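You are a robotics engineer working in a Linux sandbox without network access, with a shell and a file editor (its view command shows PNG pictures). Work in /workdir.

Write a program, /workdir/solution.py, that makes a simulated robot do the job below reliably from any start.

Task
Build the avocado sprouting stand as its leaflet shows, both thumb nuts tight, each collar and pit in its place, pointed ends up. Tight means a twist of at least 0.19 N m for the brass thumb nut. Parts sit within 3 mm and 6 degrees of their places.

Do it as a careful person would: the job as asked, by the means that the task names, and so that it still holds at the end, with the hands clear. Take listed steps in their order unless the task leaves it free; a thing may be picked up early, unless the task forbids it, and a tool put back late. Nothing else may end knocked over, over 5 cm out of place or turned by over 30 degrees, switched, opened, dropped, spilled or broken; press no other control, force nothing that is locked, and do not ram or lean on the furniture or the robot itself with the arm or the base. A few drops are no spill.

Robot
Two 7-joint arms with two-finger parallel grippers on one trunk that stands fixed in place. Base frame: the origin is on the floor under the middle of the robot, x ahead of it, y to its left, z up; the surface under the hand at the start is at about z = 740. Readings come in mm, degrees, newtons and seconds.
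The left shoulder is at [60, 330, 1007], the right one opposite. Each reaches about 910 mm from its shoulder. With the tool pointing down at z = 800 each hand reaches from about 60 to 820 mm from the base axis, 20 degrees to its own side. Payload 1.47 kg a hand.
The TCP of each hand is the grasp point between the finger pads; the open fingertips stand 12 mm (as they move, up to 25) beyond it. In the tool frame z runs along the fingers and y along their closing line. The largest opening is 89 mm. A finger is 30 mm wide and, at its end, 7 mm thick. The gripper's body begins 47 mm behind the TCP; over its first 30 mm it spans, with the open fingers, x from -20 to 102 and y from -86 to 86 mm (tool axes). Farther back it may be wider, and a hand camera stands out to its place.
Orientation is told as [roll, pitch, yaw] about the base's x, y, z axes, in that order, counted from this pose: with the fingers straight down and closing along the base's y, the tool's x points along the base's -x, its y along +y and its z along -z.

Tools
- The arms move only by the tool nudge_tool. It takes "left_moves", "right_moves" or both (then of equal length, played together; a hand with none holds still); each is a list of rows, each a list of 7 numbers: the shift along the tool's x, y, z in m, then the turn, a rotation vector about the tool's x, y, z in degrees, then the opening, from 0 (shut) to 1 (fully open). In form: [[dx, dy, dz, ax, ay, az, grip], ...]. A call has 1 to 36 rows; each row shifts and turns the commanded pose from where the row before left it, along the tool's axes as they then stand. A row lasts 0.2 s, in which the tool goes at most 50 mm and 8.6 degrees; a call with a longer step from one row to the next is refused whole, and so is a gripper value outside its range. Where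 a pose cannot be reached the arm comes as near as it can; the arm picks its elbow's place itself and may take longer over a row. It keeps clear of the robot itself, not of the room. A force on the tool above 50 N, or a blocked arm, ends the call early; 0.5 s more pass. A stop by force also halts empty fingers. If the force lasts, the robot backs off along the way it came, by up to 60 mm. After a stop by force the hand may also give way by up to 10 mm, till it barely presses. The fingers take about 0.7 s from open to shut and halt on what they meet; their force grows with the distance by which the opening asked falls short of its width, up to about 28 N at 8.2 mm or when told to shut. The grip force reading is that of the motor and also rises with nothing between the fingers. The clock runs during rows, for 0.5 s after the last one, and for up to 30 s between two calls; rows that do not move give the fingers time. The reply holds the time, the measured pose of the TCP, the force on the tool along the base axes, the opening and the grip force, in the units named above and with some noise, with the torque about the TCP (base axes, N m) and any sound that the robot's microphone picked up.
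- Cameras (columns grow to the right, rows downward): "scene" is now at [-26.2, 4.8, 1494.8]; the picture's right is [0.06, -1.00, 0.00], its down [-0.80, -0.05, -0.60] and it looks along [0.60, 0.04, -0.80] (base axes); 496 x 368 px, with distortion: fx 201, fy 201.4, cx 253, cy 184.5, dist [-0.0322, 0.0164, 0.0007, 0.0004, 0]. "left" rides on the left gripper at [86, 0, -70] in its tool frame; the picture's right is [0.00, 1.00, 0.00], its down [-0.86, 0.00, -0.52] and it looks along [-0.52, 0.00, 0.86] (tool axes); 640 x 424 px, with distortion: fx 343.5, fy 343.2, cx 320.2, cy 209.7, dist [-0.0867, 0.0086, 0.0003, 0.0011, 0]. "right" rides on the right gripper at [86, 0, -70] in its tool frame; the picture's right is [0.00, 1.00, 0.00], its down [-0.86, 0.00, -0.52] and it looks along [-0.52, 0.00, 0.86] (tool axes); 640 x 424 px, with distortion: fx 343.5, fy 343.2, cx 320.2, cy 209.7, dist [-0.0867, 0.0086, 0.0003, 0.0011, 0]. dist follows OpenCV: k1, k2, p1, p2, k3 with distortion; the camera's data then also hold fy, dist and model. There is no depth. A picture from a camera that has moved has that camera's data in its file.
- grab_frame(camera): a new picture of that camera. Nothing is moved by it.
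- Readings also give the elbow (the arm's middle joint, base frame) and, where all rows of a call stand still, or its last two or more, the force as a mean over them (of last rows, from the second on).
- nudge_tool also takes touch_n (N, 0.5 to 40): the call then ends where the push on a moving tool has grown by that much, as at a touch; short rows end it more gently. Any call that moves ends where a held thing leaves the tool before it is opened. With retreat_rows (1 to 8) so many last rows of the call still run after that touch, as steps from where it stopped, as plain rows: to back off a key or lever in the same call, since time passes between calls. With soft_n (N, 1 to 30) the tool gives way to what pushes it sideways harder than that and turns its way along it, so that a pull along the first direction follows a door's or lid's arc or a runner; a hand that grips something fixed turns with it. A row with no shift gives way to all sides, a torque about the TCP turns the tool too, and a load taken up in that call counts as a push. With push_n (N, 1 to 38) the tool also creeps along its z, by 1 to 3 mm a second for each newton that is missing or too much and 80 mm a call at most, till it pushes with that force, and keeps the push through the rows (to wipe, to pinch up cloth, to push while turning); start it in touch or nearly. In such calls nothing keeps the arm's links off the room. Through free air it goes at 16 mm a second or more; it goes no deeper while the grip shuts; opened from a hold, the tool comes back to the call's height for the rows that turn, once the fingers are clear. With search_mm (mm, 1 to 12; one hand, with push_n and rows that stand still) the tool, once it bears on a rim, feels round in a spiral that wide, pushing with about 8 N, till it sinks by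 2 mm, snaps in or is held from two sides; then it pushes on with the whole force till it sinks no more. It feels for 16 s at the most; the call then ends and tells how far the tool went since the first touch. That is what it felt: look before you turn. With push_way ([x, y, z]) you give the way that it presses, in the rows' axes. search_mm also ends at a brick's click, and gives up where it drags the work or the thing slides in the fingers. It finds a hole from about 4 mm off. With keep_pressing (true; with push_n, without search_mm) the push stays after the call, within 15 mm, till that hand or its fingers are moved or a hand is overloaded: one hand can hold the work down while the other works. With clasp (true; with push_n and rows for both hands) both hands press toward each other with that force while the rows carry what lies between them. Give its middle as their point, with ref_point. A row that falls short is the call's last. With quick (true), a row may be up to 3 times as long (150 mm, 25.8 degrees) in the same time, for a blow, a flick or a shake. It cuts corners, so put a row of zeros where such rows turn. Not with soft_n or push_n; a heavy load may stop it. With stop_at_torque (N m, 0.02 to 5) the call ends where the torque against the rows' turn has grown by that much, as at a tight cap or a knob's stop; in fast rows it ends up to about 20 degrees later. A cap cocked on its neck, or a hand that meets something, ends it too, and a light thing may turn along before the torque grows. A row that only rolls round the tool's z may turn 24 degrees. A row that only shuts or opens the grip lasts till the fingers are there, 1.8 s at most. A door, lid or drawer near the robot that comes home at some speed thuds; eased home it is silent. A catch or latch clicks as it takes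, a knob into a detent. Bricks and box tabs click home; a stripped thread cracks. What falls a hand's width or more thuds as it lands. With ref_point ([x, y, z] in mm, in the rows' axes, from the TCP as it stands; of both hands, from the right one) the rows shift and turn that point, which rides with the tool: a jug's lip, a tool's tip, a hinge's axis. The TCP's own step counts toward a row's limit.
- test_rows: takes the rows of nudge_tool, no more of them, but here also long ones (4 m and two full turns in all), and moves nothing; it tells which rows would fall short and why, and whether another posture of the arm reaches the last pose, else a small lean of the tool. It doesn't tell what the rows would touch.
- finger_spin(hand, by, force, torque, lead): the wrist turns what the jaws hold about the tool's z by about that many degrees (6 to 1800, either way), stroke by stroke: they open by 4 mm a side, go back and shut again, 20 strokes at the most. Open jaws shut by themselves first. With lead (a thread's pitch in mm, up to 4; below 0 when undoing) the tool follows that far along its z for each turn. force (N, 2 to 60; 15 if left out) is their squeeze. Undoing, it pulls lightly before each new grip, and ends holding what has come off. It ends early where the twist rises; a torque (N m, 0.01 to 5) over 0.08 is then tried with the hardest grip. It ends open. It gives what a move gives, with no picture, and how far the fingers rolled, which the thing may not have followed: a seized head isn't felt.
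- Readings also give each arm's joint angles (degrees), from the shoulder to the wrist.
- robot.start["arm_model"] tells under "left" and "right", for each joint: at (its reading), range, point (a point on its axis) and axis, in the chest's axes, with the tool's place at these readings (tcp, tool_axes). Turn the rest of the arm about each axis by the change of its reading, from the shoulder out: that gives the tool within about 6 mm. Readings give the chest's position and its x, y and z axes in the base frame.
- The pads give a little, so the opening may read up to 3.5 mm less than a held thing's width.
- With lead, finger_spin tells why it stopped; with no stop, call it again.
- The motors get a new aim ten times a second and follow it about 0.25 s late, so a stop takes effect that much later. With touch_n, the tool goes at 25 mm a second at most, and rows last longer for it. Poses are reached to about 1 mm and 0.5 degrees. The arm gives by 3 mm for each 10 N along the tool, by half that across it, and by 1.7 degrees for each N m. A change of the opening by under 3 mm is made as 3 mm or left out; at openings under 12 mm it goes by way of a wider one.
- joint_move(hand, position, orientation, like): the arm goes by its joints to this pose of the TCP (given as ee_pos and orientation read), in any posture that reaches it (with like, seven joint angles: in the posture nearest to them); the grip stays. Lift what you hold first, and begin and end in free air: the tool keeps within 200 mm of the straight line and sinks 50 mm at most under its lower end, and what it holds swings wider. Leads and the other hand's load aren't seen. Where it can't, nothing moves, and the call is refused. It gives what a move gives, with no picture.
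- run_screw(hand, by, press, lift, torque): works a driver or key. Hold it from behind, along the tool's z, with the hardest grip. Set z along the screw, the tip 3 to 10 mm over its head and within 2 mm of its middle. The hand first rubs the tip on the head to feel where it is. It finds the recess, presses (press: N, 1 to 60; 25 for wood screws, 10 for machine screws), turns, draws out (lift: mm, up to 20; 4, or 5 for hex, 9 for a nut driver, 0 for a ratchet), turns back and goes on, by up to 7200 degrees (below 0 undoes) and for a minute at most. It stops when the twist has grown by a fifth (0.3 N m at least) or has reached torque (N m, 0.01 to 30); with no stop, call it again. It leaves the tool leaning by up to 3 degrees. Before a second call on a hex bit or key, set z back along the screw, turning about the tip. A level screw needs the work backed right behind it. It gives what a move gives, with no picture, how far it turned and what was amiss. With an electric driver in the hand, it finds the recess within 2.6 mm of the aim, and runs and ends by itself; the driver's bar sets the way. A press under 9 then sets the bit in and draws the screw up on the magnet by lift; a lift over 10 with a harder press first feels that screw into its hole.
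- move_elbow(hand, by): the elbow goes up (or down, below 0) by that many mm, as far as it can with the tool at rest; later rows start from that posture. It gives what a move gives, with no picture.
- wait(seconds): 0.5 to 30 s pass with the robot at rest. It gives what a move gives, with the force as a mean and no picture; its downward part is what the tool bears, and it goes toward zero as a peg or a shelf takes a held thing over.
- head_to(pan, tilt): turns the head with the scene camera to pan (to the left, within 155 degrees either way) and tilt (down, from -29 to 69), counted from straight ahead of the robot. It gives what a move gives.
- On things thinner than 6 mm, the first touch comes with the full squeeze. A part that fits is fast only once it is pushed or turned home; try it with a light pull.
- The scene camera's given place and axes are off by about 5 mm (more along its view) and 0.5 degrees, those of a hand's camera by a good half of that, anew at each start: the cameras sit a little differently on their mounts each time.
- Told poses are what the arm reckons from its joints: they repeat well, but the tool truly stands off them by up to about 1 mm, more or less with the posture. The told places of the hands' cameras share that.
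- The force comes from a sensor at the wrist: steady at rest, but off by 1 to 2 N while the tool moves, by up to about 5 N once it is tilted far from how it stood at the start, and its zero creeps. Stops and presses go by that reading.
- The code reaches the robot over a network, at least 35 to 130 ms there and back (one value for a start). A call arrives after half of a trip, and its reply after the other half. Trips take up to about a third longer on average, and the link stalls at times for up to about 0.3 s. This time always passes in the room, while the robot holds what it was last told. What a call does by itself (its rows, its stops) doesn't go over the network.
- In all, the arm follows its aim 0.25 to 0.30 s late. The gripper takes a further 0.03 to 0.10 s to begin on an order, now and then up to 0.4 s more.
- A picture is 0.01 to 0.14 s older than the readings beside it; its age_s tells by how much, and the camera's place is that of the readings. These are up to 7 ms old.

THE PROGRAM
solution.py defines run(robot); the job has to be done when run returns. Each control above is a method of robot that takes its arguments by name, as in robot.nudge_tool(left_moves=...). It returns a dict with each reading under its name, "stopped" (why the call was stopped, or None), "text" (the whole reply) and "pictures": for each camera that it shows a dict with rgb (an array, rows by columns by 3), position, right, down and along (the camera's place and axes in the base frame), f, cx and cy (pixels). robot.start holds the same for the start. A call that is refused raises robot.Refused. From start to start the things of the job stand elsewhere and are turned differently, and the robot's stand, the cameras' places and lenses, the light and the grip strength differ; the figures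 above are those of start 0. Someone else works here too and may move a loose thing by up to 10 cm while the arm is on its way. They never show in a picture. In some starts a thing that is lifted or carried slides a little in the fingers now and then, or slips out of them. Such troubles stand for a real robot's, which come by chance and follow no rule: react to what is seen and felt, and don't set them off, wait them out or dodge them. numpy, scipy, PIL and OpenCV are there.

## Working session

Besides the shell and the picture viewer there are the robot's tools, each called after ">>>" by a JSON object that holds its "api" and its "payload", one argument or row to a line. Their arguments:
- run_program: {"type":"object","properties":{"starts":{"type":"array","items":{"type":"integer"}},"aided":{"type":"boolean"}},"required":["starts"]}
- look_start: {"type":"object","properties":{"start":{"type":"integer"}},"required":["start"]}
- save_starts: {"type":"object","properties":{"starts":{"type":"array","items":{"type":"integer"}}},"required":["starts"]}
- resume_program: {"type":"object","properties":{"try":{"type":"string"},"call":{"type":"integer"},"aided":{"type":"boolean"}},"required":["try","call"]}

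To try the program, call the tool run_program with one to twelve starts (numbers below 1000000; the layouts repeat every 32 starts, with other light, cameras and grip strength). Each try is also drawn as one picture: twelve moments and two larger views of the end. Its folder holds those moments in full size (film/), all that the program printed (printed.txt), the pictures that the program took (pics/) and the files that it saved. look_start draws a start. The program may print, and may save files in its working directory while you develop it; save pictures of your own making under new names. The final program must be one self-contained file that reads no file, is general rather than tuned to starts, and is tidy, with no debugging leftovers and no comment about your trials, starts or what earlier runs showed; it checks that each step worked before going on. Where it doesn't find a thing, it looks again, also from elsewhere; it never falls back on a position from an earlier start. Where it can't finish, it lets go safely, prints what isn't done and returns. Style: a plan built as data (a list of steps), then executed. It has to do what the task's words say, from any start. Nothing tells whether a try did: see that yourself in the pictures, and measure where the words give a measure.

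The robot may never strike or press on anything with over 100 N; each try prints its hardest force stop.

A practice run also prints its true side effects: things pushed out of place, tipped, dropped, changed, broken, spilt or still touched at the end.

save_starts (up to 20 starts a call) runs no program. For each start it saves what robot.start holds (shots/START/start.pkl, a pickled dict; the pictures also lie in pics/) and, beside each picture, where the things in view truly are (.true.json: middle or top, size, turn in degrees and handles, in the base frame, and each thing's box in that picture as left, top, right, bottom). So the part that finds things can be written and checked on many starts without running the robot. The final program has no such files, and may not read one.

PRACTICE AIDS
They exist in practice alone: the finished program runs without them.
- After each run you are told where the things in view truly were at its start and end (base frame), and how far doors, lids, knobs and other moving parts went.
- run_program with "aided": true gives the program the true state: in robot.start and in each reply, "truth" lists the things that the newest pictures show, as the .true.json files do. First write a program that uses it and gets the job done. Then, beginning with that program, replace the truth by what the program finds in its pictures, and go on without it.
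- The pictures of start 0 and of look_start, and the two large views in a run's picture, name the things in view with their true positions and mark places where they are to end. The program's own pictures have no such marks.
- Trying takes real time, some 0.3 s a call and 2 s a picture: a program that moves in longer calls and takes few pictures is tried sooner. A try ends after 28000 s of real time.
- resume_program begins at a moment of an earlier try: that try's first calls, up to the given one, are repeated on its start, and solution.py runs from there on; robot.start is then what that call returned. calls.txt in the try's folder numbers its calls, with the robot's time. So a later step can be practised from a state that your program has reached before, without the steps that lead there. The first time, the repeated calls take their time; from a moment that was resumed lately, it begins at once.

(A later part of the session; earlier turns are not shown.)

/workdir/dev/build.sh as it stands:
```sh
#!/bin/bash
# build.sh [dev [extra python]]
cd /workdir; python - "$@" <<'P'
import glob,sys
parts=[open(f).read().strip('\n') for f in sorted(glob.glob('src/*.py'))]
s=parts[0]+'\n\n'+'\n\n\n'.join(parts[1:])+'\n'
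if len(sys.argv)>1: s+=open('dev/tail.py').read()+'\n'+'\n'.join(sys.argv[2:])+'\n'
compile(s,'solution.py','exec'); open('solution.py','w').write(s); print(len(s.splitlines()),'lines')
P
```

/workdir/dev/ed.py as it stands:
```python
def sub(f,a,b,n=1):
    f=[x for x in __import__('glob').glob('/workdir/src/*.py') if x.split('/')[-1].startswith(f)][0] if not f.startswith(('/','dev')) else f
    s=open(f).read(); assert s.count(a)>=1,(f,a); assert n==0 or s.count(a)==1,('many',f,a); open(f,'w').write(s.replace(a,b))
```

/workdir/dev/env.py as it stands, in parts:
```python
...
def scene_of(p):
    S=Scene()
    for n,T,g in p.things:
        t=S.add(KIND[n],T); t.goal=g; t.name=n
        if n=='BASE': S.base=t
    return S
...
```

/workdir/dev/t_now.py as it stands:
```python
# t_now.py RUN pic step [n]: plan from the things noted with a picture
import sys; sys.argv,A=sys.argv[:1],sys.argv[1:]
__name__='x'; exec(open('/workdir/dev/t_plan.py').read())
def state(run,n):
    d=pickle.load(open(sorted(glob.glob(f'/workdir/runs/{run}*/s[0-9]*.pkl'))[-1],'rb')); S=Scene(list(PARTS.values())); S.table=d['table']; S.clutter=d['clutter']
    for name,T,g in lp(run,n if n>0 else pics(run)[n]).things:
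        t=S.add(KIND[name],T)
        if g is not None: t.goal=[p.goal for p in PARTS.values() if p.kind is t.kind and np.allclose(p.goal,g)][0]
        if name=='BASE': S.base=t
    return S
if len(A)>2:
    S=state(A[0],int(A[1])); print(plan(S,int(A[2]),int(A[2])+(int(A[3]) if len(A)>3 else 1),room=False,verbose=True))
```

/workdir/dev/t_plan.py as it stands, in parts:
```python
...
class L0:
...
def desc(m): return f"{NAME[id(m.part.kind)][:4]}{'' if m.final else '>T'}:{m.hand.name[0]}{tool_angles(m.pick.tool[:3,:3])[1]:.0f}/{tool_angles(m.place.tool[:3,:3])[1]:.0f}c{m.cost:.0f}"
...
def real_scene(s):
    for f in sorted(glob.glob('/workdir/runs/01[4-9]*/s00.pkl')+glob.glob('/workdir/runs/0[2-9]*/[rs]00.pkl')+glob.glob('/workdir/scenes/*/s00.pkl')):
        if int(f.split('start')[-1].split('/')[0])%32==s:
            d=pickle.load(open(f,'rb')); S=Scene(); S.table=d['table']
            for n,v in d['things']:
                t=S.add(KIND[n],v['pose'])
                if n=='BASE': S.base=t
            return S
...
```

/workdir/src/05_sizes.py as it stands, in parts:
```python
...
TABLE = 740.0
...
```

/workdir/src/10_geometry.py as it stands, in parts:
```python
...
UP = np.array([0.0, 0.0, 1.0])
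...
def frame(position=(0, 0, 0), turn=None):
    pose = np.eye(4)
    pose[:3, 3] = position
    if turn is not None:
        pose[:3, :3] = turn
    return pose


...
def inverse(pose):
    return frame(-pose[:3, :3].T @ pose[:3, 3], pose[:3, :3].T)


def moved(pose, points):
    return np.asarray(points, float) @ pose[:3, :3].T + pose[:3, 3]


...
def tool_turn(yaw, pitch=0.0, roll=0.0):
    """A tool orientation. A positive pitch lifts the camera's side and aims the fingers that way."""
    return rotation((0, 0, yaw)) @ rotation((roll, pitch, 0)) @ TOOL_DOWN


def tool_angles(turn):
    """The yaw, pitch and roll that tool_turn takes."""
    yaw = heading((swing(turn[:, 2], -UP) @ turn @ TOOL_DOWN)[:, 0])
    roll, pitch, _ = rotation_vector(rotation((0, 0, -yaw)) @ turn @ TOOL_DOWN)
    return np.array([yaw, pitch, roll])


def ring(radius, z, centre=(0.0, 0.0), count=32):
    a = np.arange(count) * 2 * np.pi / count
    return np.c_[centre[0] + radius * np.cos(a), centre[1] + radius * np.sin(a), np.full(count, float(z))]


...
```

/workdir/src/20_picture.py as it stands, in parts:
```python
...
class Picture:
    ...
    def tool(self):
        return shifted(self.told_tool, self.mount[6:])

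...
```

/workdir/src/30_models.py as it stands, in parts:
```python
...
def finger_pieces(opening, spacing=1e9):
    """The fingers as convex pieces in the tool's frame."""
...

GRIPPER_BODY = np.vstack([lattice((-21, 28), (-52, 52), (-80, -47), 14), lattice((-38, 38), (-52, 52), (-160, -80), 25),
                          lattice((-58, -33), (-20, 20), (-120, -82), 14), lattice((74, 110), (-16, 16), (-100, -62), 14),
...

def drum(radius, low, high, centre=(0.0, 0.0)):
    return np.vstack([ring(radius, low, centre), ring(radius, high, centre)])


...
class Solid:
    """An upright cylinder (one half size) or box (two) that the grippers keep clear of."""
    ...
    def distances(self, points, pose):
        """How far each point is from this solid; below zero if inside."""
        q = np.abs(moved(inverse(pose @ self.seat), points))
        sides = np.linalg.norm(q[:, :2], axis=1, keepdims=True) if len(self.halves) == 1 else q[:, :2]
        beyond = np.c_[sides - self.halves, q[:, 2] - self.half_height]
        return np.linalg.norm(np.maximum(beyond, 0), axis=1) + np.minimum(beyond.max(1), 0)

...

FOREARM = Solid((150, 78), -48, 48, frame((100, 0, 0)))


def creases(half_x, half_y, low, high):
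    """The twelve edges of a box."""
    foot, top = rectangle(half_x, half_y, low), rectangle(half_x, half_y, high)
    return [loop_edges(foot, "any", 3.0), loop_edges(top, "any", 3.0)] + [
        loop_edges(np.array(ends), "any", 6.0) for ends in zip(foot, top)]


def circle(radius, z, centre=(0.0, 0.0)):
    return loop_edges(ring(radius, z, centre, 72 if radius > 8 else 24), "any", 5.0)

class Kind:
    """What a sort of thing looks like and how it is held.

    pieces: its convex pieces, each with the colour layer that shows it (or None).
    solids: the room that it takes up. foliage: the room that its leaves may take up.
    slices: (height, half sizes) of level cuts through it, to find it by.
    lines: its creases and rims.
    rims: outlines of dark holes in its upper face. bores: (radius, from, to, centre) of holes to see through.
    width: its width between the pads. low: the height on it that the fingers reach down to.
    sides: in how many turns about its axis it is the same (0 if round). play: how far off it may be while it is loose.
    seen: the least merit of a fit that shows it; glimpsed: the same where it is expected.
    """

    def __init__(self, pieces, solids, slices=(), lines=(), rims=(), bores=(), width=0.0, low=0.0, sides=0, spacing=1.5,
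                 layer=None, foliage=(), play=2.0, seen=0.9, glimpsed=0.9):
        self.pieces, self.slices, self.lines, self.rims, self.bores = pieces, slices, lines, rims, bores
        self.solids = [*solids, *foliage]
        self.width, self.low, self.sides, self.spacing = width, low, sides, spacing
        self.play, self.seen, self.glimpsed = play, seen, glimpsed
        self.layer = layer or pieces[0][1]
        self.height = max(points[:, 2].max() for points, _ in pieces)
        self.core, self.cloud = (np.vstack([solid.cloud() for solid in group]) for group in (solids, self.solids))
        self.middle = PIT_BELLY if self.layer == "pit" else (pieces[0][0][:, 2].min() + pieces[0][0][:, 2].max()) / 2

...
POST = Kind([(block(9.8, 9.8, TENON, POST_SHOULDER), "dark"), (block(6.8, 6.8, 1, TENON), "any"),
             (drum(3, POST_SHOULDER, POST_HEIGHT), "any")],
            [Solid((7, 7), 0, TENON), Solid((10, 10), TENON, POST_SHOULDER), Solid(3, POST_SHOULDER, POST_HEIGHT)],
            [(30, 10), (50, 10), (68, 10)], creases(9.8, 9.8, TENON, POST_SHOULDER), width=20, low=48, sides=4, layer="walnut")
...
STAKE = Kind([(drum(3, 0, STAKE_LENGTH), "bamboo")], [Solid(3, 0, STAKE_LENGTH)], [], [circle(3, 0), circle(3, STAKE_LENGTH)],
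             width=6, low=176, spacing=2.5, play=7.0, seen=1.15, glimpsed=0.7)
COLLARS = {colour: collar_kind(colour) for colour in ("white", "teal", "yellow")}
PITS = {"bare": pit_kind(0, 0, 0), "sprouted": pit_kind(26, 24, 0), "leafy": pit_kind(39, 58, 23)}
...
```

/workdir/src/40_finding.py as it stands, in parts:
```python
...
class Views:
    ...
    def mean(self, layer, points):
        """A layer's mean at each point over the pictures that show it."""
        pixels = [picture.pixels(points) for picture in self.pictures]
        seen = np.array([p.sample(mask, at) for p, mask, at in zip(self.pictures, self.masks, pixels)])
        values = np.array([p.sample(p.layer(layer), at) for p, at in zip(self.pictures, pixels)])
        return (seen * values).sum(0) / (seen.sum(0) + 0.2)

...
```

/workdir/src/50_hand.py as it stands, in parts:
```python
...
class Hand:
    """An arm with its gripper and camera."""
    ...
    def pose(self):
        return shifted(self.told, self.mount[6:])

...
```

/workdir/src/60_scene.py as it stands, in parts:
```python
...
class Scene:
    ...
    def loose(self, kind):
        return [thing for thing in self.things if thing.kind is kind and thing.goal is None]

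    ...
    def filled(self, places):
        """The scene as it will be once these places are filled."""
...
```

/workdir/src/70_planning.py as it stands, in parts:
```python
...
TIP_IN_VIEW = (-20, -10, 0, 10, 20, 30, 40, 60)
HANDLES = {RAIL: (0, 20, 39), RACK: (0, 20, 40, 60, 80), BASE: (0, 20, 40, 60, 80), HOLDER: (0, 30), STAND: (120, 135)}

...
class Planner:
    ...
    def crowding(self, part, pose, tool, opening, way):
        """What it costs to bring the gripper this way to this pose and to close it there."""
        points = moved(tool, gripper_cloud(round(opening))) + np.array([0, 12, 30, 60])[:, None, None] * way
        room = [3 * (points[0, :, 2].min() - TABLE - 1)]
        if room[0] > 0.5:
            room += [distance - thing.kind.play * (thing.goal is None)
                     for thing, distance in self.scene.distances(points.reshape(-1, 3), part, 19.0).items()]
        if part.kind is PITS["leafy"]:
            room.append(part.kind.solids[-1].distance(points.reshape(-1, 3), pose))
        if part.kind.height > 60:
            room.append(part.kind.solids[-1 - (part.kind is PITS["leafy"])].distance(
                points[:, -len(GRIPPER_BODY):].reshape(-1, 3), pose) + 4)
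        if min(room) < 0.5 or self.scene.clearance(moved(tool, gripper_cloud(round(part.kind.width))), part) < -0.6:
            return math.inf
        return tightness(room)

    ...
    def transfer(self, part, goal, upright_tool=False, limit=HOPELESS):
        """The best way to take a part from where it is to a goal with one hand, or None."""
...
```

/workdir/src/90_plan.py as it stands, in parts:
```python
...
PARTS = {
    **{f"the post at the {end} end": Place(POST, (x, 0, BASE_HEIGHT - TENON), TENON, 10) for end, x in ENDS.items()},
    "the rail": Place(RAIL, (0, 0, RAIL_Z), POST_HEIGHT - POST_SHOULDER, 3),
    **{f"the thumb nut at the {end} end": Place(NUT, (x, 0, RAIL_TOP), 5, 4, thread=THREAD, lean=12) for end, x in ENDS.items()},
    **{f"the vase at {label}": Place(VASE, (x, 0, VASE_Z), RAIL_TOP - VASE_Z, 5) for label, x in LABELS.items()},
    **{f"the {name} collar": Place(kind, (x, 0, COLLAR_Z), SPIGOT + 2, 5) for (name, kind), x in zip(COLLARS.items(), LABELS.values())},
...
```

```bash
cd /workdir; cat > /tmp/t.py <<'E'
import sys; sys.argv=sys.argv[:1]
exec(open('/workdir/dev/t_now.py').read())
BOX={'front':((-21, 28), (-52, 52), (-80, -47)),'body':((-38, 38), (-52, 52), (-160, -80)),'box':((-58, -33), (-20, 20), (-120, -82)),'cam':((74, 110), (-16, 16), (-100, -62)),'brk':((38, 74), (-6, 6), (-122, -92))}
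def bd(P):
    out={}
    for k,b in BOX.items():
        b=np.array(b,float); q=np.abs(P-b.mean(1))-np.ptp(b,axis=1)/2
        out[k]=round(float((np.linalg.norm(np.maximum(q,0),axis=1)+np.minimum(q.max(1),0)).min()-3),1)
    return out
for s in (0,1,15,26,30,31):
    S=real_scene(s); pl=list(PARTS.values())
    for play in (2,7):
        STAKE.play=play; PL=Planner(S,[Hand(L0,'left',1),Hand(L0,'right',-1)])
        with S.filled(pl[:12]):
            m=PL.transfer(S.loose(PITS['sprouted'])[0],S.base.pose@pl[12].goal)
            if m:
                P=moved(S.loose(STAKE)[0].pose,np.arange(0,201,4)[:,None]*UP); P=(P-np.arange(0,61,10)[:,None,None]*m.pick.way).reshape(-1,3)
                print(s,desc(m),round(tool_angles(m.pick.tool[:3,:3])[0]),m.pick.way,bd(moved(inverse(m.pick.tool),P)))
p=lp('024_start189',99); S=scene_of(p); T=frame((733,-341.9,867),tool_turn(-105,9.8)); st=S.loose(STAKE)[0].pose
print(moved(inverse(T),moved(st,(0,0,200))),bd(moved(inverse(T),moved(st,np.arange(0,201,4)[:,None]*UP))),[t for t in p.truth if 'stake' in t['name']])
E
python /tmp/t.py
```

```text
0 spro:r20/20c30 123 [0. 0. 1.] {'front': 12.1, 'body': 14.0, 'box': 81.4, 'cam': 7.3, 'brk': 8.5}
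0 spro:r-30/-30c42 -72 [0. 0. 1.] {'front': 35.2, 'body': 37.0, 'box': 20.7, 'cam': 125.0, 'brk': 108.9}
1 spro:r20/20c32 121 [0. 0. 1.] {'front': 12.7, 'body': 14.6, 'box': 82.0, 'cam': 6.7, 'brk': 8.7}
1 spro:r-30/-30c42 -74 [0. 0. 1.] {'front': 35.9, 'body': 37.7, 'box': 21.3, 'cam': 125.7, 'brk': 109.5}
15 spro:r20/20c35 120 [0. 0. 1.] {'front': 14.0, 'body': 15.8, 'box': 83.2, 'cam': 5.5, 'brk': 8.8}
15 spro:r-30/-30c42 -75 [0. 0. 1.] {'front': 37.1, 'body': 38.9, 'box': 22.6, 'cam': 126.9, 'brk': 110.7}
26 spro:r10/10c33 -120 [0. 0. 1.] {'front': 0.9, 'body': -24.8, 'box': 5.3, 'cam': 91.0, 'brk': 53.4}
26 spro:r-30/-30c41 -75 [0. 0. 1.] {'front': 36.6, 'body': 38.4, 'box': 22.1, 'cam': 126.4, 'brk': 110.2}
30 spro:r20/20c35 120 [0. 0. 1.] {'front': 13.0, 'body': 14.9, 'box': 82.3, 'cam': 6.1, 'brk': 7.2}
30 spro:r-40/-40c59 -75 [0. 0. 1.] {'front': 48.7, 'body': 56.9, 'box': 42.9, 'cam': 131.1, 'brk': 122.8}
31 spro:l40/40c86 135 [-0.45  0.45  0.77] {'front': 34.6, 'body': 48.1, 'box': 103.9, 'cam': 6.1, 'brk': 33.6}
[-26.89  11.41 -90.9 ] {'front': 4.9, 'body': -13.9, 'box': 1.7, 'cam': 97.9, 'brk': 62.1} [{'name': 'bamboo stake', 'centre': [733.0, -386.0, 852.0], 'size': [6.0, 6.0, 200.0], 'yaw': -84.0, 'tilt': 0, 'foot_top_z': [752.0, 952.0]}]
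```

```bash
cd /workdir; python - <<'E'
exec(open('dev/ed.py').read())
s=open('src/30_models.py').read()
i=s.index('GRIPPER_BODY = '); j=s.index('def drum(')
s=s[:i]+s[j:]
s=s.replace('''FOREARM = Solid((150, 78), -48, 48, frame((100, 0, 0)))
''','''FOREARM = Solid((150, 78), -48, 48, frame((100, 0, 0)))
GRIPPER_SOLIDS = {Solid((24.5, 52), -80, -47, frame((3.5, 0, 0))): 14, Solid((38, 52), -160, -80): 25,
                  Solid((12.5, 20), -120, -82, frame((-45.5, 0, 0))): 14, Solid((18, 16), -100, -62, frame((92, 0, 0))): 14,
                  Solid((18, 6), -122, -92, frame((56, 0, 0))): 16}
GRIPPER_BODY = np.vstack([solid.cloud(spacing) for solid, spacing in GRIPPER_SOLIDS.items()]
                         + [ring(46, z, count=12) for z in (-180, -210, -240, -270)])


@functools.lru_cache(maxsize=None)
def gripper_cloud(opening):
    return np.vstack(finger_pieces(opening, 8) + [GRIPPER_BODY])
''')
open('src/30_models.py','w').write(s)
sub('30',''' play: how far off it may be while it is loose.
''','''
''')
sub('30','play=2.0, ','')
sub('30','self.play, self.seen, self.glimpsed = play, seen, glimpsed','self.seen, self.glimpsed = seen, glimpsed')
sub('30','play=7.0, ','')
s=open('src/70_planning.py').read()
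i=s.index('        points = moved(tool, gripper_cloud(round(opening)))'); j=s.index('        if part.kind is PITS["leafy"]:\n            room.append')
s=s[:i]+'''        sweep = np.array([0, 12, 30, 60])[:, None, None] * way
        points = moved(tool, gripper_cloud(round(opening))) + sweep
        room = [3 * (points[0, :, 2].min() - TABLE - 1)]
        for thing, distance in self.scene.distances(points.reshape(-1, 3), part, 16.0).items() if room[0] > 0.5 else ():
            if distance > 2 and thing.kind in THIN:
                cloud = (moved(thing.pose, thing.kind.cloud) - sweep).reshape(-1, 3)
                distance = min(distance, *(solid.distance(cloud, tool) for solid in GRIPPER_SOLIDS))
            room.append(distance - 2 * (thing.goal is None))
'''+s[j:]
s=s.replace('HANDLES = {','THIN = STAKE, POST, PITS["sprouted"], PITS["leafy"]\nHANDLES = {')
open('src/70_planning.py','w').write(s)
E
cat > /tmp/t.py <<'E'
import sys; sys.argv=sys.argv[:1]
exec(open('/workdir/dev/t_now.py').read())
for s in range(32):
    S=real_scene(s)
    if not S.loose(STAKE) or not S.loose(PITS['sprouted']): continue
    pl=list(PARTS.values()); PL=Planner(S,[Hand(L0,'left',1),Hand(L0,'right',-1)])
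    with S.filled(pl[:12]):
            m=PL.transfer(S.loose(PITS['sprouted'])[0],S.base.pose@pl[12].goal)
            if m:
                P=(moved(S.loose(STAKE)[0].pose,STAKE.cloud)-np.arange(0,61,10)[:,None,None]*m.pick.way).reshape(-1,3)
                print(s,f"{desc(m)} y{tool_angles(m.pick.tool[:3,:3])[0]:.0f} d{min(x.distance(P,m.pick.tool) for x in GRIPPER_SOLIDS):.1f}",end=' | ')
E
python /tmp/t.py
```

```text
0 spro:r20/20c30 y123 d8.8 | 1 spro:r20/20c32 y121 d8.3 | 2 spro:r20/20c32 y113 d8.1 | 3 spro:r20/20c32 y128 d8.0 | 4 spro:r20/20c31 y128 d8.5 | 5 spro:r20/20c32 y116 d8.0 | 6 spro:r20/20c31 y124 d8.2 | 7 spro:r20/20c30 y110 d8.5 | 8 spro:r20/20c30 y116 d8.6 | 9 spro:r20/20c30 y120 d8.7 | 10 spro:r20/20c32 y122 d8.2 | 11 spro:r20/20c33 y117 d7.6 | 12 spro:r20/20c32 y120 d7.8 | 13 spro:r20/20c33 y119 d7.6 | 14 spro:r20/20c30 y123 d8.6 | 15 spro:r20/20c35 y120 d7.1 | 16 spro:r20/20c32 y120 d6.5 | 17 spro:r20/20c29 y120 d9.7 | 18 spro:r20/20c31 y120 d7.8 | 19 spro:r20/20c32 y121 d7.9 | 20 spro:r20/20c32 y150 d7.4 | 21 spro:r20/20c31 y120 d8.3 | 22 spro:r20/20c34 y120 d7.7 | 24 spro:r20/20c30 y120 d8.7 | 25 spro:r20/20c29 y120 d8.8 | 26 spro:r20/20c35 y120 d6.9 | 27 spro:r20/20c34 y120 d7.6 | 28 spro:r20/20c32 y120 d8.1 | 29 spro:r20/20c30 y126 d8.6 | 30 spro:r20/20c35 y120 d7.6 | 31 spro:l40/40c86 y135 d6.4 | 
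```

```bash
cd /workdir; dev/build.sh dev; python -c "import solution"
```

```text
2510 lines
```

>>> {"api": "run_program", "payload": {
  "starts": [193,195,196,199,201,205,215,223]
}}

```text
start 193: the program ran to its end; ended at 1171 s after 453 calls; force stops 0; side effects: none; picture: runs/025_start193/film.png
truly, at the start (base frame, mm): sprouting stand base middle [634.0, 4.0, 751.0], turned -91.0 degrees; stand post middle [581.0, 282.0, 791.0], turned -109.0 degrees; stand post middle [562.0, 229.0, 791.0], turned -109.0 degrees; vase rail middle [398.0, 127.0, 748.0], turned -75.0 degrees; glass vase middle [430.0, 389.0, 790.0], turned -139.0 degrees; white pit collar middle [635.0, -285.0, 749.0], turned 156.0 degrees; bare avocado pit middle [746.0, -203.0, 809.0], turned -89.0 degrees; glass vase middle [756.0, 279.0, 790.0], turned -4.0 degrees; teal pit collar middle [470.0, -282.0, 749.0], turned 123.0 degrees; sprouted avocado pit middle [747.0, -263.0, 807.0], turned -89.0 degrees; glass vase middle [664.0, 272.0, 790.0], turned -86.0 degrees; yellow pit collar middle [533.0, -183.0, 749.0], turned -114.0 degrees; leafy avocado pit middle [764.0, 116.0, 755.0], turned 2.0 degrees; bamboo stake middle [748.0, -299.0, 852.0], turned -89.0 degrees; brass thumb nut middle [583.0, 398.0, 748.0], turned 37.0 degrees; brass thumb nut middle [675.0, 335.0, 748.0], turned -171.0 degrees
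truly, at the end (base frame, mm): sprouting stand base middle [634.0, 4.0, 751.0], turned -92.0 degrees; stand post middle [630.0, -127.0, 793.0], turned -94.0 degrees; stand post middle [638.0, 134.0, 793.0], turned 176.0 degrees; vase rail middle [634.0, 4.0, 824.0], turned -92.0 degrees; glass vase middle [636.0, 82.0, 806.0], turned 144.0 degrees; white pit collar middle [636.0, 82.0, 857.0], turned 154.0 degrees; bare avocado pit middle [636.0, 82.0, 874.0], turned -105.0 degrees; glass vase middle [632.0, -74.0, 806.0], turned -51.0 degrees; teal pit collar middle [635.0, 4.0, 857.0], turned 166.0 degrees; sprouted avocado pit middle [635.0, 4.0, 871.0], turned 0.0 degrees; glass vase middle [634.0, 4.0, 806.0], turned -133.0 degrees; yellow pit collar middle [632.0, -74.0, 857.0], turned -81.0 degrees; leafy avocado pit middle [632.0, -72.0, 893.0], turned 79.0 degrees; bamboo stake middle [654.0, -36.0, 846.0], turned -30.0 degrees; brass thumb nut middle [638.0, 134.0, 837.0], turned -8.0 degrees; brass thumb nut middle [630.0, -127.0, 837.0], turned 22.0 degrees
truly, parts that move: brown carton left bottom flap turns from 90 (shut) to 0 (open) degrees: 0 at the start, 0 to 0 on the way, 0 at the end; brown carton left wall turns from 90 (shut) to 0 (open) degrees: 2 at the start, 2 to 2 on the way, 2 at the end
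The stand is built.

start 195: the program ran to its end; ended at 1281 s after 426 calls; force stops 0; side effects: none; picture: runs/025_start195/film.png
truly, at the start (base frame, mm): sprouting stand base middle [646.0, 90.0, 751.0], turned -90.0 degrees; stand post middle [543.0, 379.0, 791.0], turned -90.0 degrees; stand post middle [544.0, 323.0, 791.0], turned -90.0 degrees; vase rail middle [479.0, 47.0, 759.0], turned 103.0 degrees; glass vase middle [676.0, 319.0, 790.0], turned 26.0 degrees; white pit collar middle [610.0, -276.0, 749.0], turned 22.0 degrees; bare avocado pit middle [714.0, -165.0, 809.0], turned -82.0 degrees; glass vase middle [751.0, 291.0, 790.0], turned -86.0 degrees; teal pit collar middle [629.0, -187.0, 749.0], turned 179.0 degrees; sprouted avocado pit middle [723.0, -224.0, 807.0], turned -82.0 degrees; glass vase middle [752.0, 417.0, 790.0], turned -106.0 degrees; yellow pit collar middle [490.0, -159.0, 749.0], turned -57.0 degrees; leafy avocado pit middle [728.0, 155.0, 764.0], turned 69.0 degrees; bamboo stake middle [728.0, -259.0, 852.0], turned -82.0 degrees; brass thumb nut middle [373.0, 402.0, 748.0], turned 57.0 degrees; brass thumb nut middle [351.0, 293.0, 748.0], turned 144.0 degrees
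truly, at the end (base frame, mm): sprouting stand base middle [646.0, 92.0, 751.0], turned -91.0 degrees; stand post middle [648.0, 222.0, 793.0], turned 177.0 degrees; stand post middle [644.0, -38.0, 793.0], turned -94.0 degrees; vase rail middle [646.0, 93.0, 824.0], turned -91.0 degrees; glass vase middle [648.0, 170.0, 806.0], turned -35.0 degrees; white pit collar middle [648.0, 171.0, 857.0], turned 65.0 degrees; bare avocado pit middle [648.0, 170.0, 874.0], turned 21.0 degrees; glass vase middle [645.0, 92.0, 806.0], turned -132.0 degrees; teal pit collar middle [646.0, 93.0, 857.0], turned -152.0 degrees; sprouted avocado pit middle [646.0, 93.0, 871.0], turned 8.0 degrees; glass vase middle [645.0, 14.0, 806.0], turned -167.0 degrees; yellow pit collar middle [645.0, 14.0, 857.0], turned -58.0 degrees; leafy avocado pit middle [647.0, 15.0, 893.0], turned 54.0 degrees; bamboo stake middle [666.0, 53.0, 846.0], turned -129.0 degrees; brass thumb nut middle [648.0, 222.0, 837.0], turned 9.0 degrees; brass thumb nut middle [644.0, -38.0, 837.0], turned 99.0 degrees
truly, parts that move: brown carton left bottom flap turns from 90 (shut) to 0 (open) degrees: 0 at the start, 0 to 0 on the way, 0 at the end
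The stand is built.

start 196: the program ran to its end; ended at 1270 s after 477 calls; force stops 0; side effects: none; picture: runs/025_start196/film.png
truly, at the start (base frame, mm): sprouting stand base middle [637.0, 16.0, 751.0], turned -87.0 degrees; stand post middle [459.0, 235.0, 791.0], turned -90.0 degrees; stand post middle [459.0, 179.0, 791.0], turned -90.0 degrees; vase rail middle [461.0, -226.0, 744.0], turned -68.0 degrees; glass vase middle [439.0, 89.0, 790.0], turned -37.0 degrees; white pit collar middle [631.0, -354.0, 749.0], turned -170.0 degrees; bare avocado pit middle [752.0, -255.0, 809.0], turned -82.0 degrees; glass vase middle [621.0, 214.0, 790.0], turned -24.0 degrees; teal pit collar middle [642.0, -202.0, 749.0], turned -55.0 degrees; sprouted avocado pit middle [760.0, -315.0, 807.0], turned -82.0 degrees; glass vase middle [641.0, 369.0, 790.0], turned 147.0 degrees; yellow pit collar middle [541.0, -235.0, 749.0], turned -90.0 degrees; leafy avocado pit middle [789.0, -207.0, 755.0], turned -159.0 degrees; bamboo stake middle [765.0, -350.0, 852.0], turned -82.0 degrees; brass thumb nut middle [713.0, 293.0, 748.0], turned 55.0 degrees; brass thumb nut middle [602.0, 302.0, 748.0], turned -5.0 degrees
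truly, at the end (base frame, mm): sprouting stand base middle [635.0, 16.0, 751.0], turned -87.0 degrees; stand post middle [642.0, -114.0, 793.0], turned -179.0 degrees; stand post middle [629.0, 146.0, 793.0], turned -89.0 degrees; vase rail middle [635.0, 16.0, 824.0], turned -87.0 degrees; glass vase middle [631.0, 93.0, 806.0], turned -64.0 degrees; white pit collar middle [630.0, 93.0, 857.0], turned -109.0 degrees; bare avocado pit middle [630.0, 93.0, 874.0], turned -47.0 degrees; glass vase middle [640.0, -62.0, 806.0], turned -51.0 degrees; teal pit collar middle [634.0, 16.0, 857.0], turned -21.0 degrees; sprouted avocado pit middle [634.0, 16.0, 871.0], turned -19.0 degrees; glass vase middle [635.0, 16.0, 806.0], turned 105.0 degrees; yellow pit collar middle [640.0, -61.0, 857.0], turned -57.0 degrees; leafy avocado pit middle [641.0, -61.0, 893.0], turned 41.0 degrees; bamboo stake middle [658.0, -21.0, 846.0], turned -11.0 degrees; brass thumb nut middle [628.0, 146.0, 837.0], turned -2.0 degrees; brass thumb nut middle [642.0, -114.0, 837.0], turned 31.0 degrees
truly, parts that move: brown carton left bottom flap turns from 90 (shut) to 0 (open) degrees: 0 at the start, 0 to 0 on the way, 0 at the end
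The stand is built.

start 199: the program ran to its end; ended at 1466 s after 590 calls; force stops 0; side effects: none; picture: runs/025_start199/film.png
truly, at the start (base frame, mm): sprouting stand base middle [630.0, -125.0, 751.0], turned -90.0 degrees; stand post middle [483.0, 153.0, 791.0], turned -61.0 degrees; stand post middle [511.0, 104.0, 791.0], turned -61.0 degrees; vase rail middle [439.0, -265.0, 759.0], turned -76.0 degrees; glass vase middle [721.0, -132.0, 790.0], turned -54.0 degrees; white pit collar middle [526.0, -456.0, 749.0], turned 1.0 degrees; bare avocado pit middle [715.0, -392.0, 809.0], turned -100.0 degrees; glass vase middle [632.0, 194.0, 790.0], turned -179.0 degrees; teal pit collar middle [411.0, -205.0, 749.0], turned 172.0 degrees; sprouted avocado pit middle [705.0, -451.0, 807.0], turned -100.0 degrees; glass vase middle [680.0, 72.0, 790.0], turned -4.0 degrees; yellow pit collar middle [564.0, -335.0, 749.0], turned 145.0 degrees; leafy avocado pit middle [788.0, -446.0, 755.0], turned 10.0 degrees; bamboo stake middle [699.0, -486.0, 852.0], turned -100.0 degrees; brass thumb nut middle [589.0, 307.0, 748.0], turned -73.0 degrees; brass thumb nut middle [484.0, 262.0, 748.0], turned -96.0 degrees
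truly, at the end (base frame, mm): sprouting stand base middle [629.0, -125.0, 751.0], turned -90.0 degrees; stand post middle [630.0, -256.0, 793.0], turned -93.0 degrees; stand post middle [628.0, 5.0, 793.0], turned -2.0 degrees; vase rail middle [629.0, -125.0, 824.0], turned -90.0 degrees; glass vase middle [628.0, -125.0, 806.0], turned -39.0 degrees; white pit collar middle [629.0, -47.0, 857.0], turned 83.0 degrees; bare avocado pit middle [629.0, -47.0, 874.0], turned -41.0 degrees; glass vase middle [629.0, -48.0, 806.0], turned 136.0 degrees; teal pit collar middle [629.0, -125.0, 857.0], turned -157.0 degrees; sprouted avocado pit middle [629.0, -125.0, 871.0], turned 6.0 degrees; glass vase middle [630.0, -203.0, 806.0], turned 11.0 degrees; yellow pit collar middle [629.0, -202.0, 857.0], turned -169.0 degrees; leafy avocado pit middle [628.0, -203.0, 893.0], turned -170.0 degrees; bamboo stake middle [650.0, -164.0, 846.0], turned -23.0 degrees; brass thumb nut middle [630.0, -256.0, 837.0], turned 180.0 degrees; brass thumb nut middle [628.0, 5.0, 837.0], turned -125.0 degrees
The stand is built.

start 201: the program ran to its end; ended at 1061 s after 404 calls; force stops 0; side effects: none; picture: runs/025_start201/film.png
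truly, at the start (base frame, mm): sprouting stand base middle [646.0, 40.0, 751.0], turned -90.0 degrees; stand post middle [469.0, 294.0, 791.0], turned -70.0 degrees; stand post middle [488.0, 242.0, 791.0], turned -70.0 degrees; vase rail middle [424.0, -16.0, 762.0], turned 165.0 degrees; glass vase middle [378.0, 265.0, 790.0], turned 177.0 degrees; white pit collar middle [481.0, -289.0, 749.0], turned -137.0 degrees; bare avocado pit middle [747.0, -236.0, 809.0], turned -90.0 degrees; glass vase middle [672.0, 264.0, 790.0], turned 50.0 degrees; teal pit collar middle [614.0, -165.0, 749.0], turned 2.0 degrees; sprouted avocado pit middle [747.0, -296.0, 807.0], turned -90.0 degrees; glass vase middle [739.0, 33.0, 790.0], turned 140.0 degrees; yellow pit collar middle [380.0, 45.0, 749.0], turned 118.0 degrees; leafy avocado pit middle [686.0, -237.0, 758.0], turned -161.0 degrees; bamboo stake middle [747.0, -332.0, 852.0], turned -90.0 degrees; brass thumb nut middle [562.0, 271.0, 748.0], turned -29.0 degrees; brass thumb nut middle [720.0, 354.0, 748.0], turned -77.0 degrees
truly, at the end (base frame, mm): sprouting stand base middle [645.0, 40.0, 751.0], turned -90.0 degrees; stand post middle [644.0, -90.0, 793.0], turned -93.0 degrees; stand post middle [645.0, 170.0, 793.0], turned -3.0 degrees; vase rail middle [645.0, 40.0, 824.0], turned -90.0 degrees; glass vase middle [646.0, 118.0, 806.0], turned 146.0 degrees; white pit collar middle [645.0, 118.0, 857.0], turned -93.0 degrees; bare avocado pit middle [645.0, 118.0, 874.0], turned -105.0 degrees; glass vase middle [645.0, 40.0, 806.0], turned 5.0 degrees; teal pit collar middle [646.0, 40.0, 857.0], turned -58.0 degrees; sprouted avocado pit middle [646.0, 40.0, 871.0], turned -15.0 degrees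; glass vase middle [645.0, -38.0, 806.0], turned 109.0 degrees; yellow pit collar middle [645.0, -38.0, 857.0], turned 118.0 degrees; leafy avocado pit middle [643.0, -37.0, 893.0], turned 146.0 degrees; bamboo stake middle [666.0, 2.0, 846.0], turned -31.0 degrees; brass thumb nut middle [645.0, 170.0, 837.0], turned -89.0 degrees; brass thumb nut middle [644.0, -90.0, 837.0], turned -154.0 degrees
The stand is built.

start 205: the program ran to its end; ended at 1125 s after 411 calls; force stops 0; side effects: none; picture: runs/025_start205/film.png
truly, at the start (base frame, mm): sprouting stand base middle [659.0, 6.0, 751.0], turned -83.0 degrees; stand post middle [495.0, 239.0, 791.0], turned -82.0 degrees; stand post middle [503.0, 183.0, 791.0], turned -82.0 degrees; vase rail middle [392.0, 118.0, 744.0], turned -91.0 degrees; glass vase middle [746.0, 318.0, 790.0], turned 169.0 degrees; white pit collar middle [621.0, -242.0, 749.0], turned -108.0 degrees; bare avocado pit middle [733.0, -265.0, 809.0], turned -91.0 degrees; glass vase middle [681.0, 210.0, 790.0], turned 2.0 degrees; teal pit collar middle [813.0, -309.0, 749.0], turned 9.0 degrees; sprouted avocado pit middle [732.0, -325.0, 807.0], turned -91.0 degrees; glass vase middle [673.0, 387.0, 790.0], turned -159.0 degrees; yellow pit collar middle [525.0, -229.0, 749.0], turned -158.0 degrees; leafy avocado pit middle [740.0, -57.0, 755.0], turned 173.0 degrees; bamboo stake middle [731.0, -360.0, 852.0], turned -91.0 degrees; brass thumb nut middle [654.0, 264.0, 748.0], turned -100.0 degrees; brass thumb nut middle [555.0, 271.0, 748.0], turned 86.0 degrees
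truly, at the end (base frame, mm): sprouting stand base middle [618.0, 6.0, 751.0], turned -83.0 degrees; stand post middle [634.0, -123.0, 793.0], turned -86.0 degrees; stand post middle [603.0, 135.0, 793.0], turned 5.0 degrees; vase rail middle [618.0, 6.0, 824.0], turned -83.0 degrees; glass vase middle [628.0, -71.0, 806.0], turned 116.0 degrees; white pit collar middle [608.0, 83.0, 857.0], turned -71.0 degrees; bare avocado pit middle [608.0, 83.0, 874.0], turned -84.0 degrees; glass vase middle [619.0, 7.0, 806.0], turned -21.0 degrees; teal pit collar middle [618.0, 6.0, 857.0], turned 121.0 degrees; sprouted avocado pit middle [618.0, 6.0, 871.0], turned 5.0 degrees; glass vase middle [609.0, 84.0, 806.0], turned 148.0 degrees; yellow pit collar middle [628.0, -71.0, 857.0], turned -121.0 degrees; leafy avocado pit middle [629.0, -69.0, 893.0], turned 78.0 degrees; bamboo stake middle [644.0, -30.0, 846.0], turned -25.0 degrees; brass thumb nut middle [634.0, -123.0, 837.0], turned 59.0 degrees; brass thumb nut middle [603.0, 135.0, 837.0], turned 64.0 degrees
The stand is built.

start 215: the program ran to its end; ended at 601 s after 232 calls; force stops 0; side effects: none; picture: runs/025_start215/film.png
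truly, at the start (base frame, mm): sprouting stand base middle [636.0, 91.0, 751.0], turned -91.0 degrees; stand post middle [416.0, 262.0, 791.0], turned -94.0 degrees; stand post middle [412.0, 206.0, 791.0], turned -94.0 degrees; vase rail middle [511.0, -198.0, 757.0], turned 155.0 degrees; glass vase middle [737.0, 134.0, 790.0], turned -134.0 degrees; white pit collar middle [586.0, -191.0, 749.0], turned -80.0 degrees; bare avocado pit middle [728.0, -198.0, 809.0], turned -97.0 degrees; glass vase middle [563.0, 482.0, 790.0], turned 79.0 degrees; teal pit collar middle [734.0, 48.0, 749.0], turned 107.0 degrees; sprouted avocado pit middle [720.0, -257.0, 807.0], turned -97.0 degrees; glass vase middle [748.0, 337.0, 790.0], turned 42.0 degrees; yellow pit collar middle [521.0, -117.0, 749.0], turned -80.0 degrees; leafy avocado pit middle [561.0, -92.0, 757.0], turned 79.0 degrees; bamboo stake middle [716.0, -293.0, 852.0], turned -97.0 degrees; brass thumb nut middle [408.0, 367.0, 748.0], turned -93.0 degrees; brass thumb nut middle [565.0, 274.0, 748.0], turned 26.0 degrees
truly, at the end (base frame, mm): sprouting stand base middle [636.0, 91.0, 751.0], turned -91.0 degrees; stand post middle [467.0, 128.0, 750.0], turned -87.0 degrees; stand post middle [639.0, 221.0, 793.0], turned -1.0 degrees; vase rail middle [511.0, -198.0, 757.0], turned 155.0 degrees; glass vase middle [737.0, 134.0, 790.0], turned -134.0 degrees; white pit collar middle [586.0, -191.0, 749.0], turned -80.0 degrees; bare avocado pit middle [728.0, -198.0, 809.0], turned -97.0 degrees; glass vase middle [563.0, 482.0, 790.0], turned 79.0 degrees; teal pit collar middle [734.0, 48.0, 749.0], turned 107.0 degrees; sprouted avocado pit middle [720.0, -257.0, 807.0], turned -97.0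 degrees; glass vase middle [748.0, 337.0, 790.0], turned 42.0 degrees; yellow pit collar middle [521.0, -117.0, 749.0], turned -80.0 degrees; leafy avocado pit middle [506.0, 419.0, 756.0], turned 46.0 degrees; bamboo stake middle [716.0, -293.0, 852.0], turned -97.0 degrees; brass thumb nut middle [408.0, 367.0, 748.0], turned -93.0 degrees; brass thumb nut middle [565.0, 274.0, 748.0], turned 26.0 degrees
Stopped because no hand can get at the part. Not done: the post at the IN LEAF end, the rail, the thumb nut at the NEW end, the thumb nut at the IN LEAF end, the vase at NEW, the vase at SPROUTED, the vase at IN LEAF, the white collar, the teal collar, the yellow collar, the bare pit, the sprouted pit, the leafy pit, the stake, the last check.

start 223: the program ran to its end; ended at 1108 s after 425 calls; force stops 0; side effects: none; picture: runs/025_start223/film.png
truly, at the start (base frame, mm): sprouting stand base middle [646.0, 190.0, 751.0], turned -90.0 degrees; stand post middle [525.0, 447.0, 791.0], turned -75.0 degrees; stand post middle [539.0, 393.0, 791.0], turned -75.0 degrees; vase rail middle [488.0, 57.0, 761.0], turned 110.0 degrees; glass vase middle [346.0, 472.0, 790.0], turned 60.0 degrees; white pit collar middle [622.0, -160.0, 749.0], turned -43.0 degrees; bare avocado pit middle [741.0, -85.0, 809.0], turned -90.0 degrees; glass vase middle [352.0, 239.0, 790.0], turned 75.0 degrees; teal pit collar middle [649.0, -24.0, 749.0], turned -99.0 degrees; sprouted avocado pit middle [741.0, -145.0, 807.0], turned -90.0 degrees; glass vase middle [725.0, 448.0, 790.0], turned -143.0 degrees; yellow pit collar middle [742.0, 84.0, 749.0], turned -178.0 degrees; leafy avocado pit middle [829.0, -214.0, 755.0], turned 8.0 degrees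; bamboo stake middle [741.0, -180.0, 852.0], turned -90.0 degrees; brass thumb nut middle [428.0, 534.0, 748.0], turned -167.0 degrees; brass thumb nut middle [739.0, 320.0, 748.0], turned -93.0 degrees
truly, at the end (base frame, mm): sprouting stand base middle [645.0, 190.0, 751.0], turned -90.0 degrees; stand post middle [645.0, 60.0, 793.0], turned -93.0 degrees; stand post middle [646.0, 320.0, 793.0], turned -3.0 degrees; vase rail middle [646.0, 190.0, 824.0], turned -90.0 degrees; glass vase middle [645.0, 191.0, 806.0], turned 1.0 degrees; white pit collar middle [646.0, 268.0, 857.0], turned 31.0 degrees; bare avocado pit middle [645.0, 268.0, 874.0], turned -46.0 degrees; glass vase middle [645.0, 268.0, 806.0], turned 31.0 degrees; teal pit collar middle [645.0, 190.0, 857.0], turned 169.0 degrees; sprouted avocado pit middle [646.0, 190.0, 871.0], turned 29.0 degrees; glass vase middle [645.0, 111.0, 806.0], turned 142.0 degrees; yellow pit collar middle [646.0, 111.0, 857.0], turned 120.0 degrees; leafy avocado pit middle [645.0, 112.0, 893.0], turned 89.0 degrees; bamboo stake middle [667.0, 151.0, 846.0], turned 91.0 degrees; brass thumb nut middle [646.0, 320.0, 837.0], turned 144.0 degrees; brass thumb nut middle [645.0, 60.0, 837.0], turned 160.0 degrees
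truly, parts that move: brown carton left bottom flap turns from 90 (shut) to 0 (open) degrees: 0 at the start, 0 to 0 on the way, 0 at the end
The stand is built.
```

```bash
cd /workdir && python dev/sum.py 025 2>&1 | head -120
```

```text
== 025_start193 L1 step14 END t1171 cpu 75 pics 146 The stand is built. 
   pecks  
    4:relay NUT; 6:sits1; 10:part is not where it was seen; 13:relay leafy; 13:sits2; 13:part does not sit right; 14:sits1
== 025_start195 L3 step14 END t1281 cpu 77 pics 132 The stand is built. 
   pecks POST2 STAK2 
    0:relay leafy; 3:sits1; 13:sits2; 13:part does not sit right; 14:stand is not where it was; 14:sits1
== 025_start196 L4 step14 END t1270 cpu 158 pics 154 The stand is built. 
   pecks POST1 
    0:relay RACK; 0:relay leafy; 2:fingers did not close on part; 4:relay NUT; 7:sits1; 11:sits2; 11:part does not sit right; 14:part is not where it was seen
== 025_start199 L7 step14 END t1466 cpu 145 pics 193 The stand is built. 
   pecks VASE1 STAK1 
    4:relay NUT; 8:part slipped out of fingers; 8:relay white; 11:sits2; 11:part does not sit right; 13:relay RACK; 13:relay leafy; 13:part slipped out of fingers; 13:relay leafy; 13:part has shifted; 13:part has shifted; 13:sits2; 13:part does not sit right; 14:sits1
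== 025_start201 L9 step14 END t1060 cpu 117 pics 120 The stand is built. 
   pecks RAIL1 VASE3 
    0:relay leafy; 4:relay NUT; 12:sits2; 12:part does not sit right; 14:sits1
== 025_start205 L13 step14 END t1125 cpu 147 pics 129 The stand is built. 
   pecks VASE1 
    0:relay BASE; 3:sits1; 4:relay NUT; 9:relay RACK; 13:relay leafy; 14:sits1
== 025_start215 L23 step1 END t600 cpu 188 pics 98 Stopped because no hand can get at the part. Not done: the p 
   pecks  
    0:relay leafy; 1:part slipped out of fingers; 1:no hand can get at part; 1:no hand can get at part; 1:no hand can get at part; 1:no hand can get at part; 1:no hand can get at part; 1:no hand can get at part; 1:no hand can get at part; 1:no hand can get at part; 1:no hand can get at part
== 025_start223 L31 step14 END t1108 cpu 174 pics 127 The stand is built. 
   pecks POST2 VASE3 
    3:sits1; 12:relay STAKE; 12:sits2; 12:part does not sit right; 13:relay leafy
```

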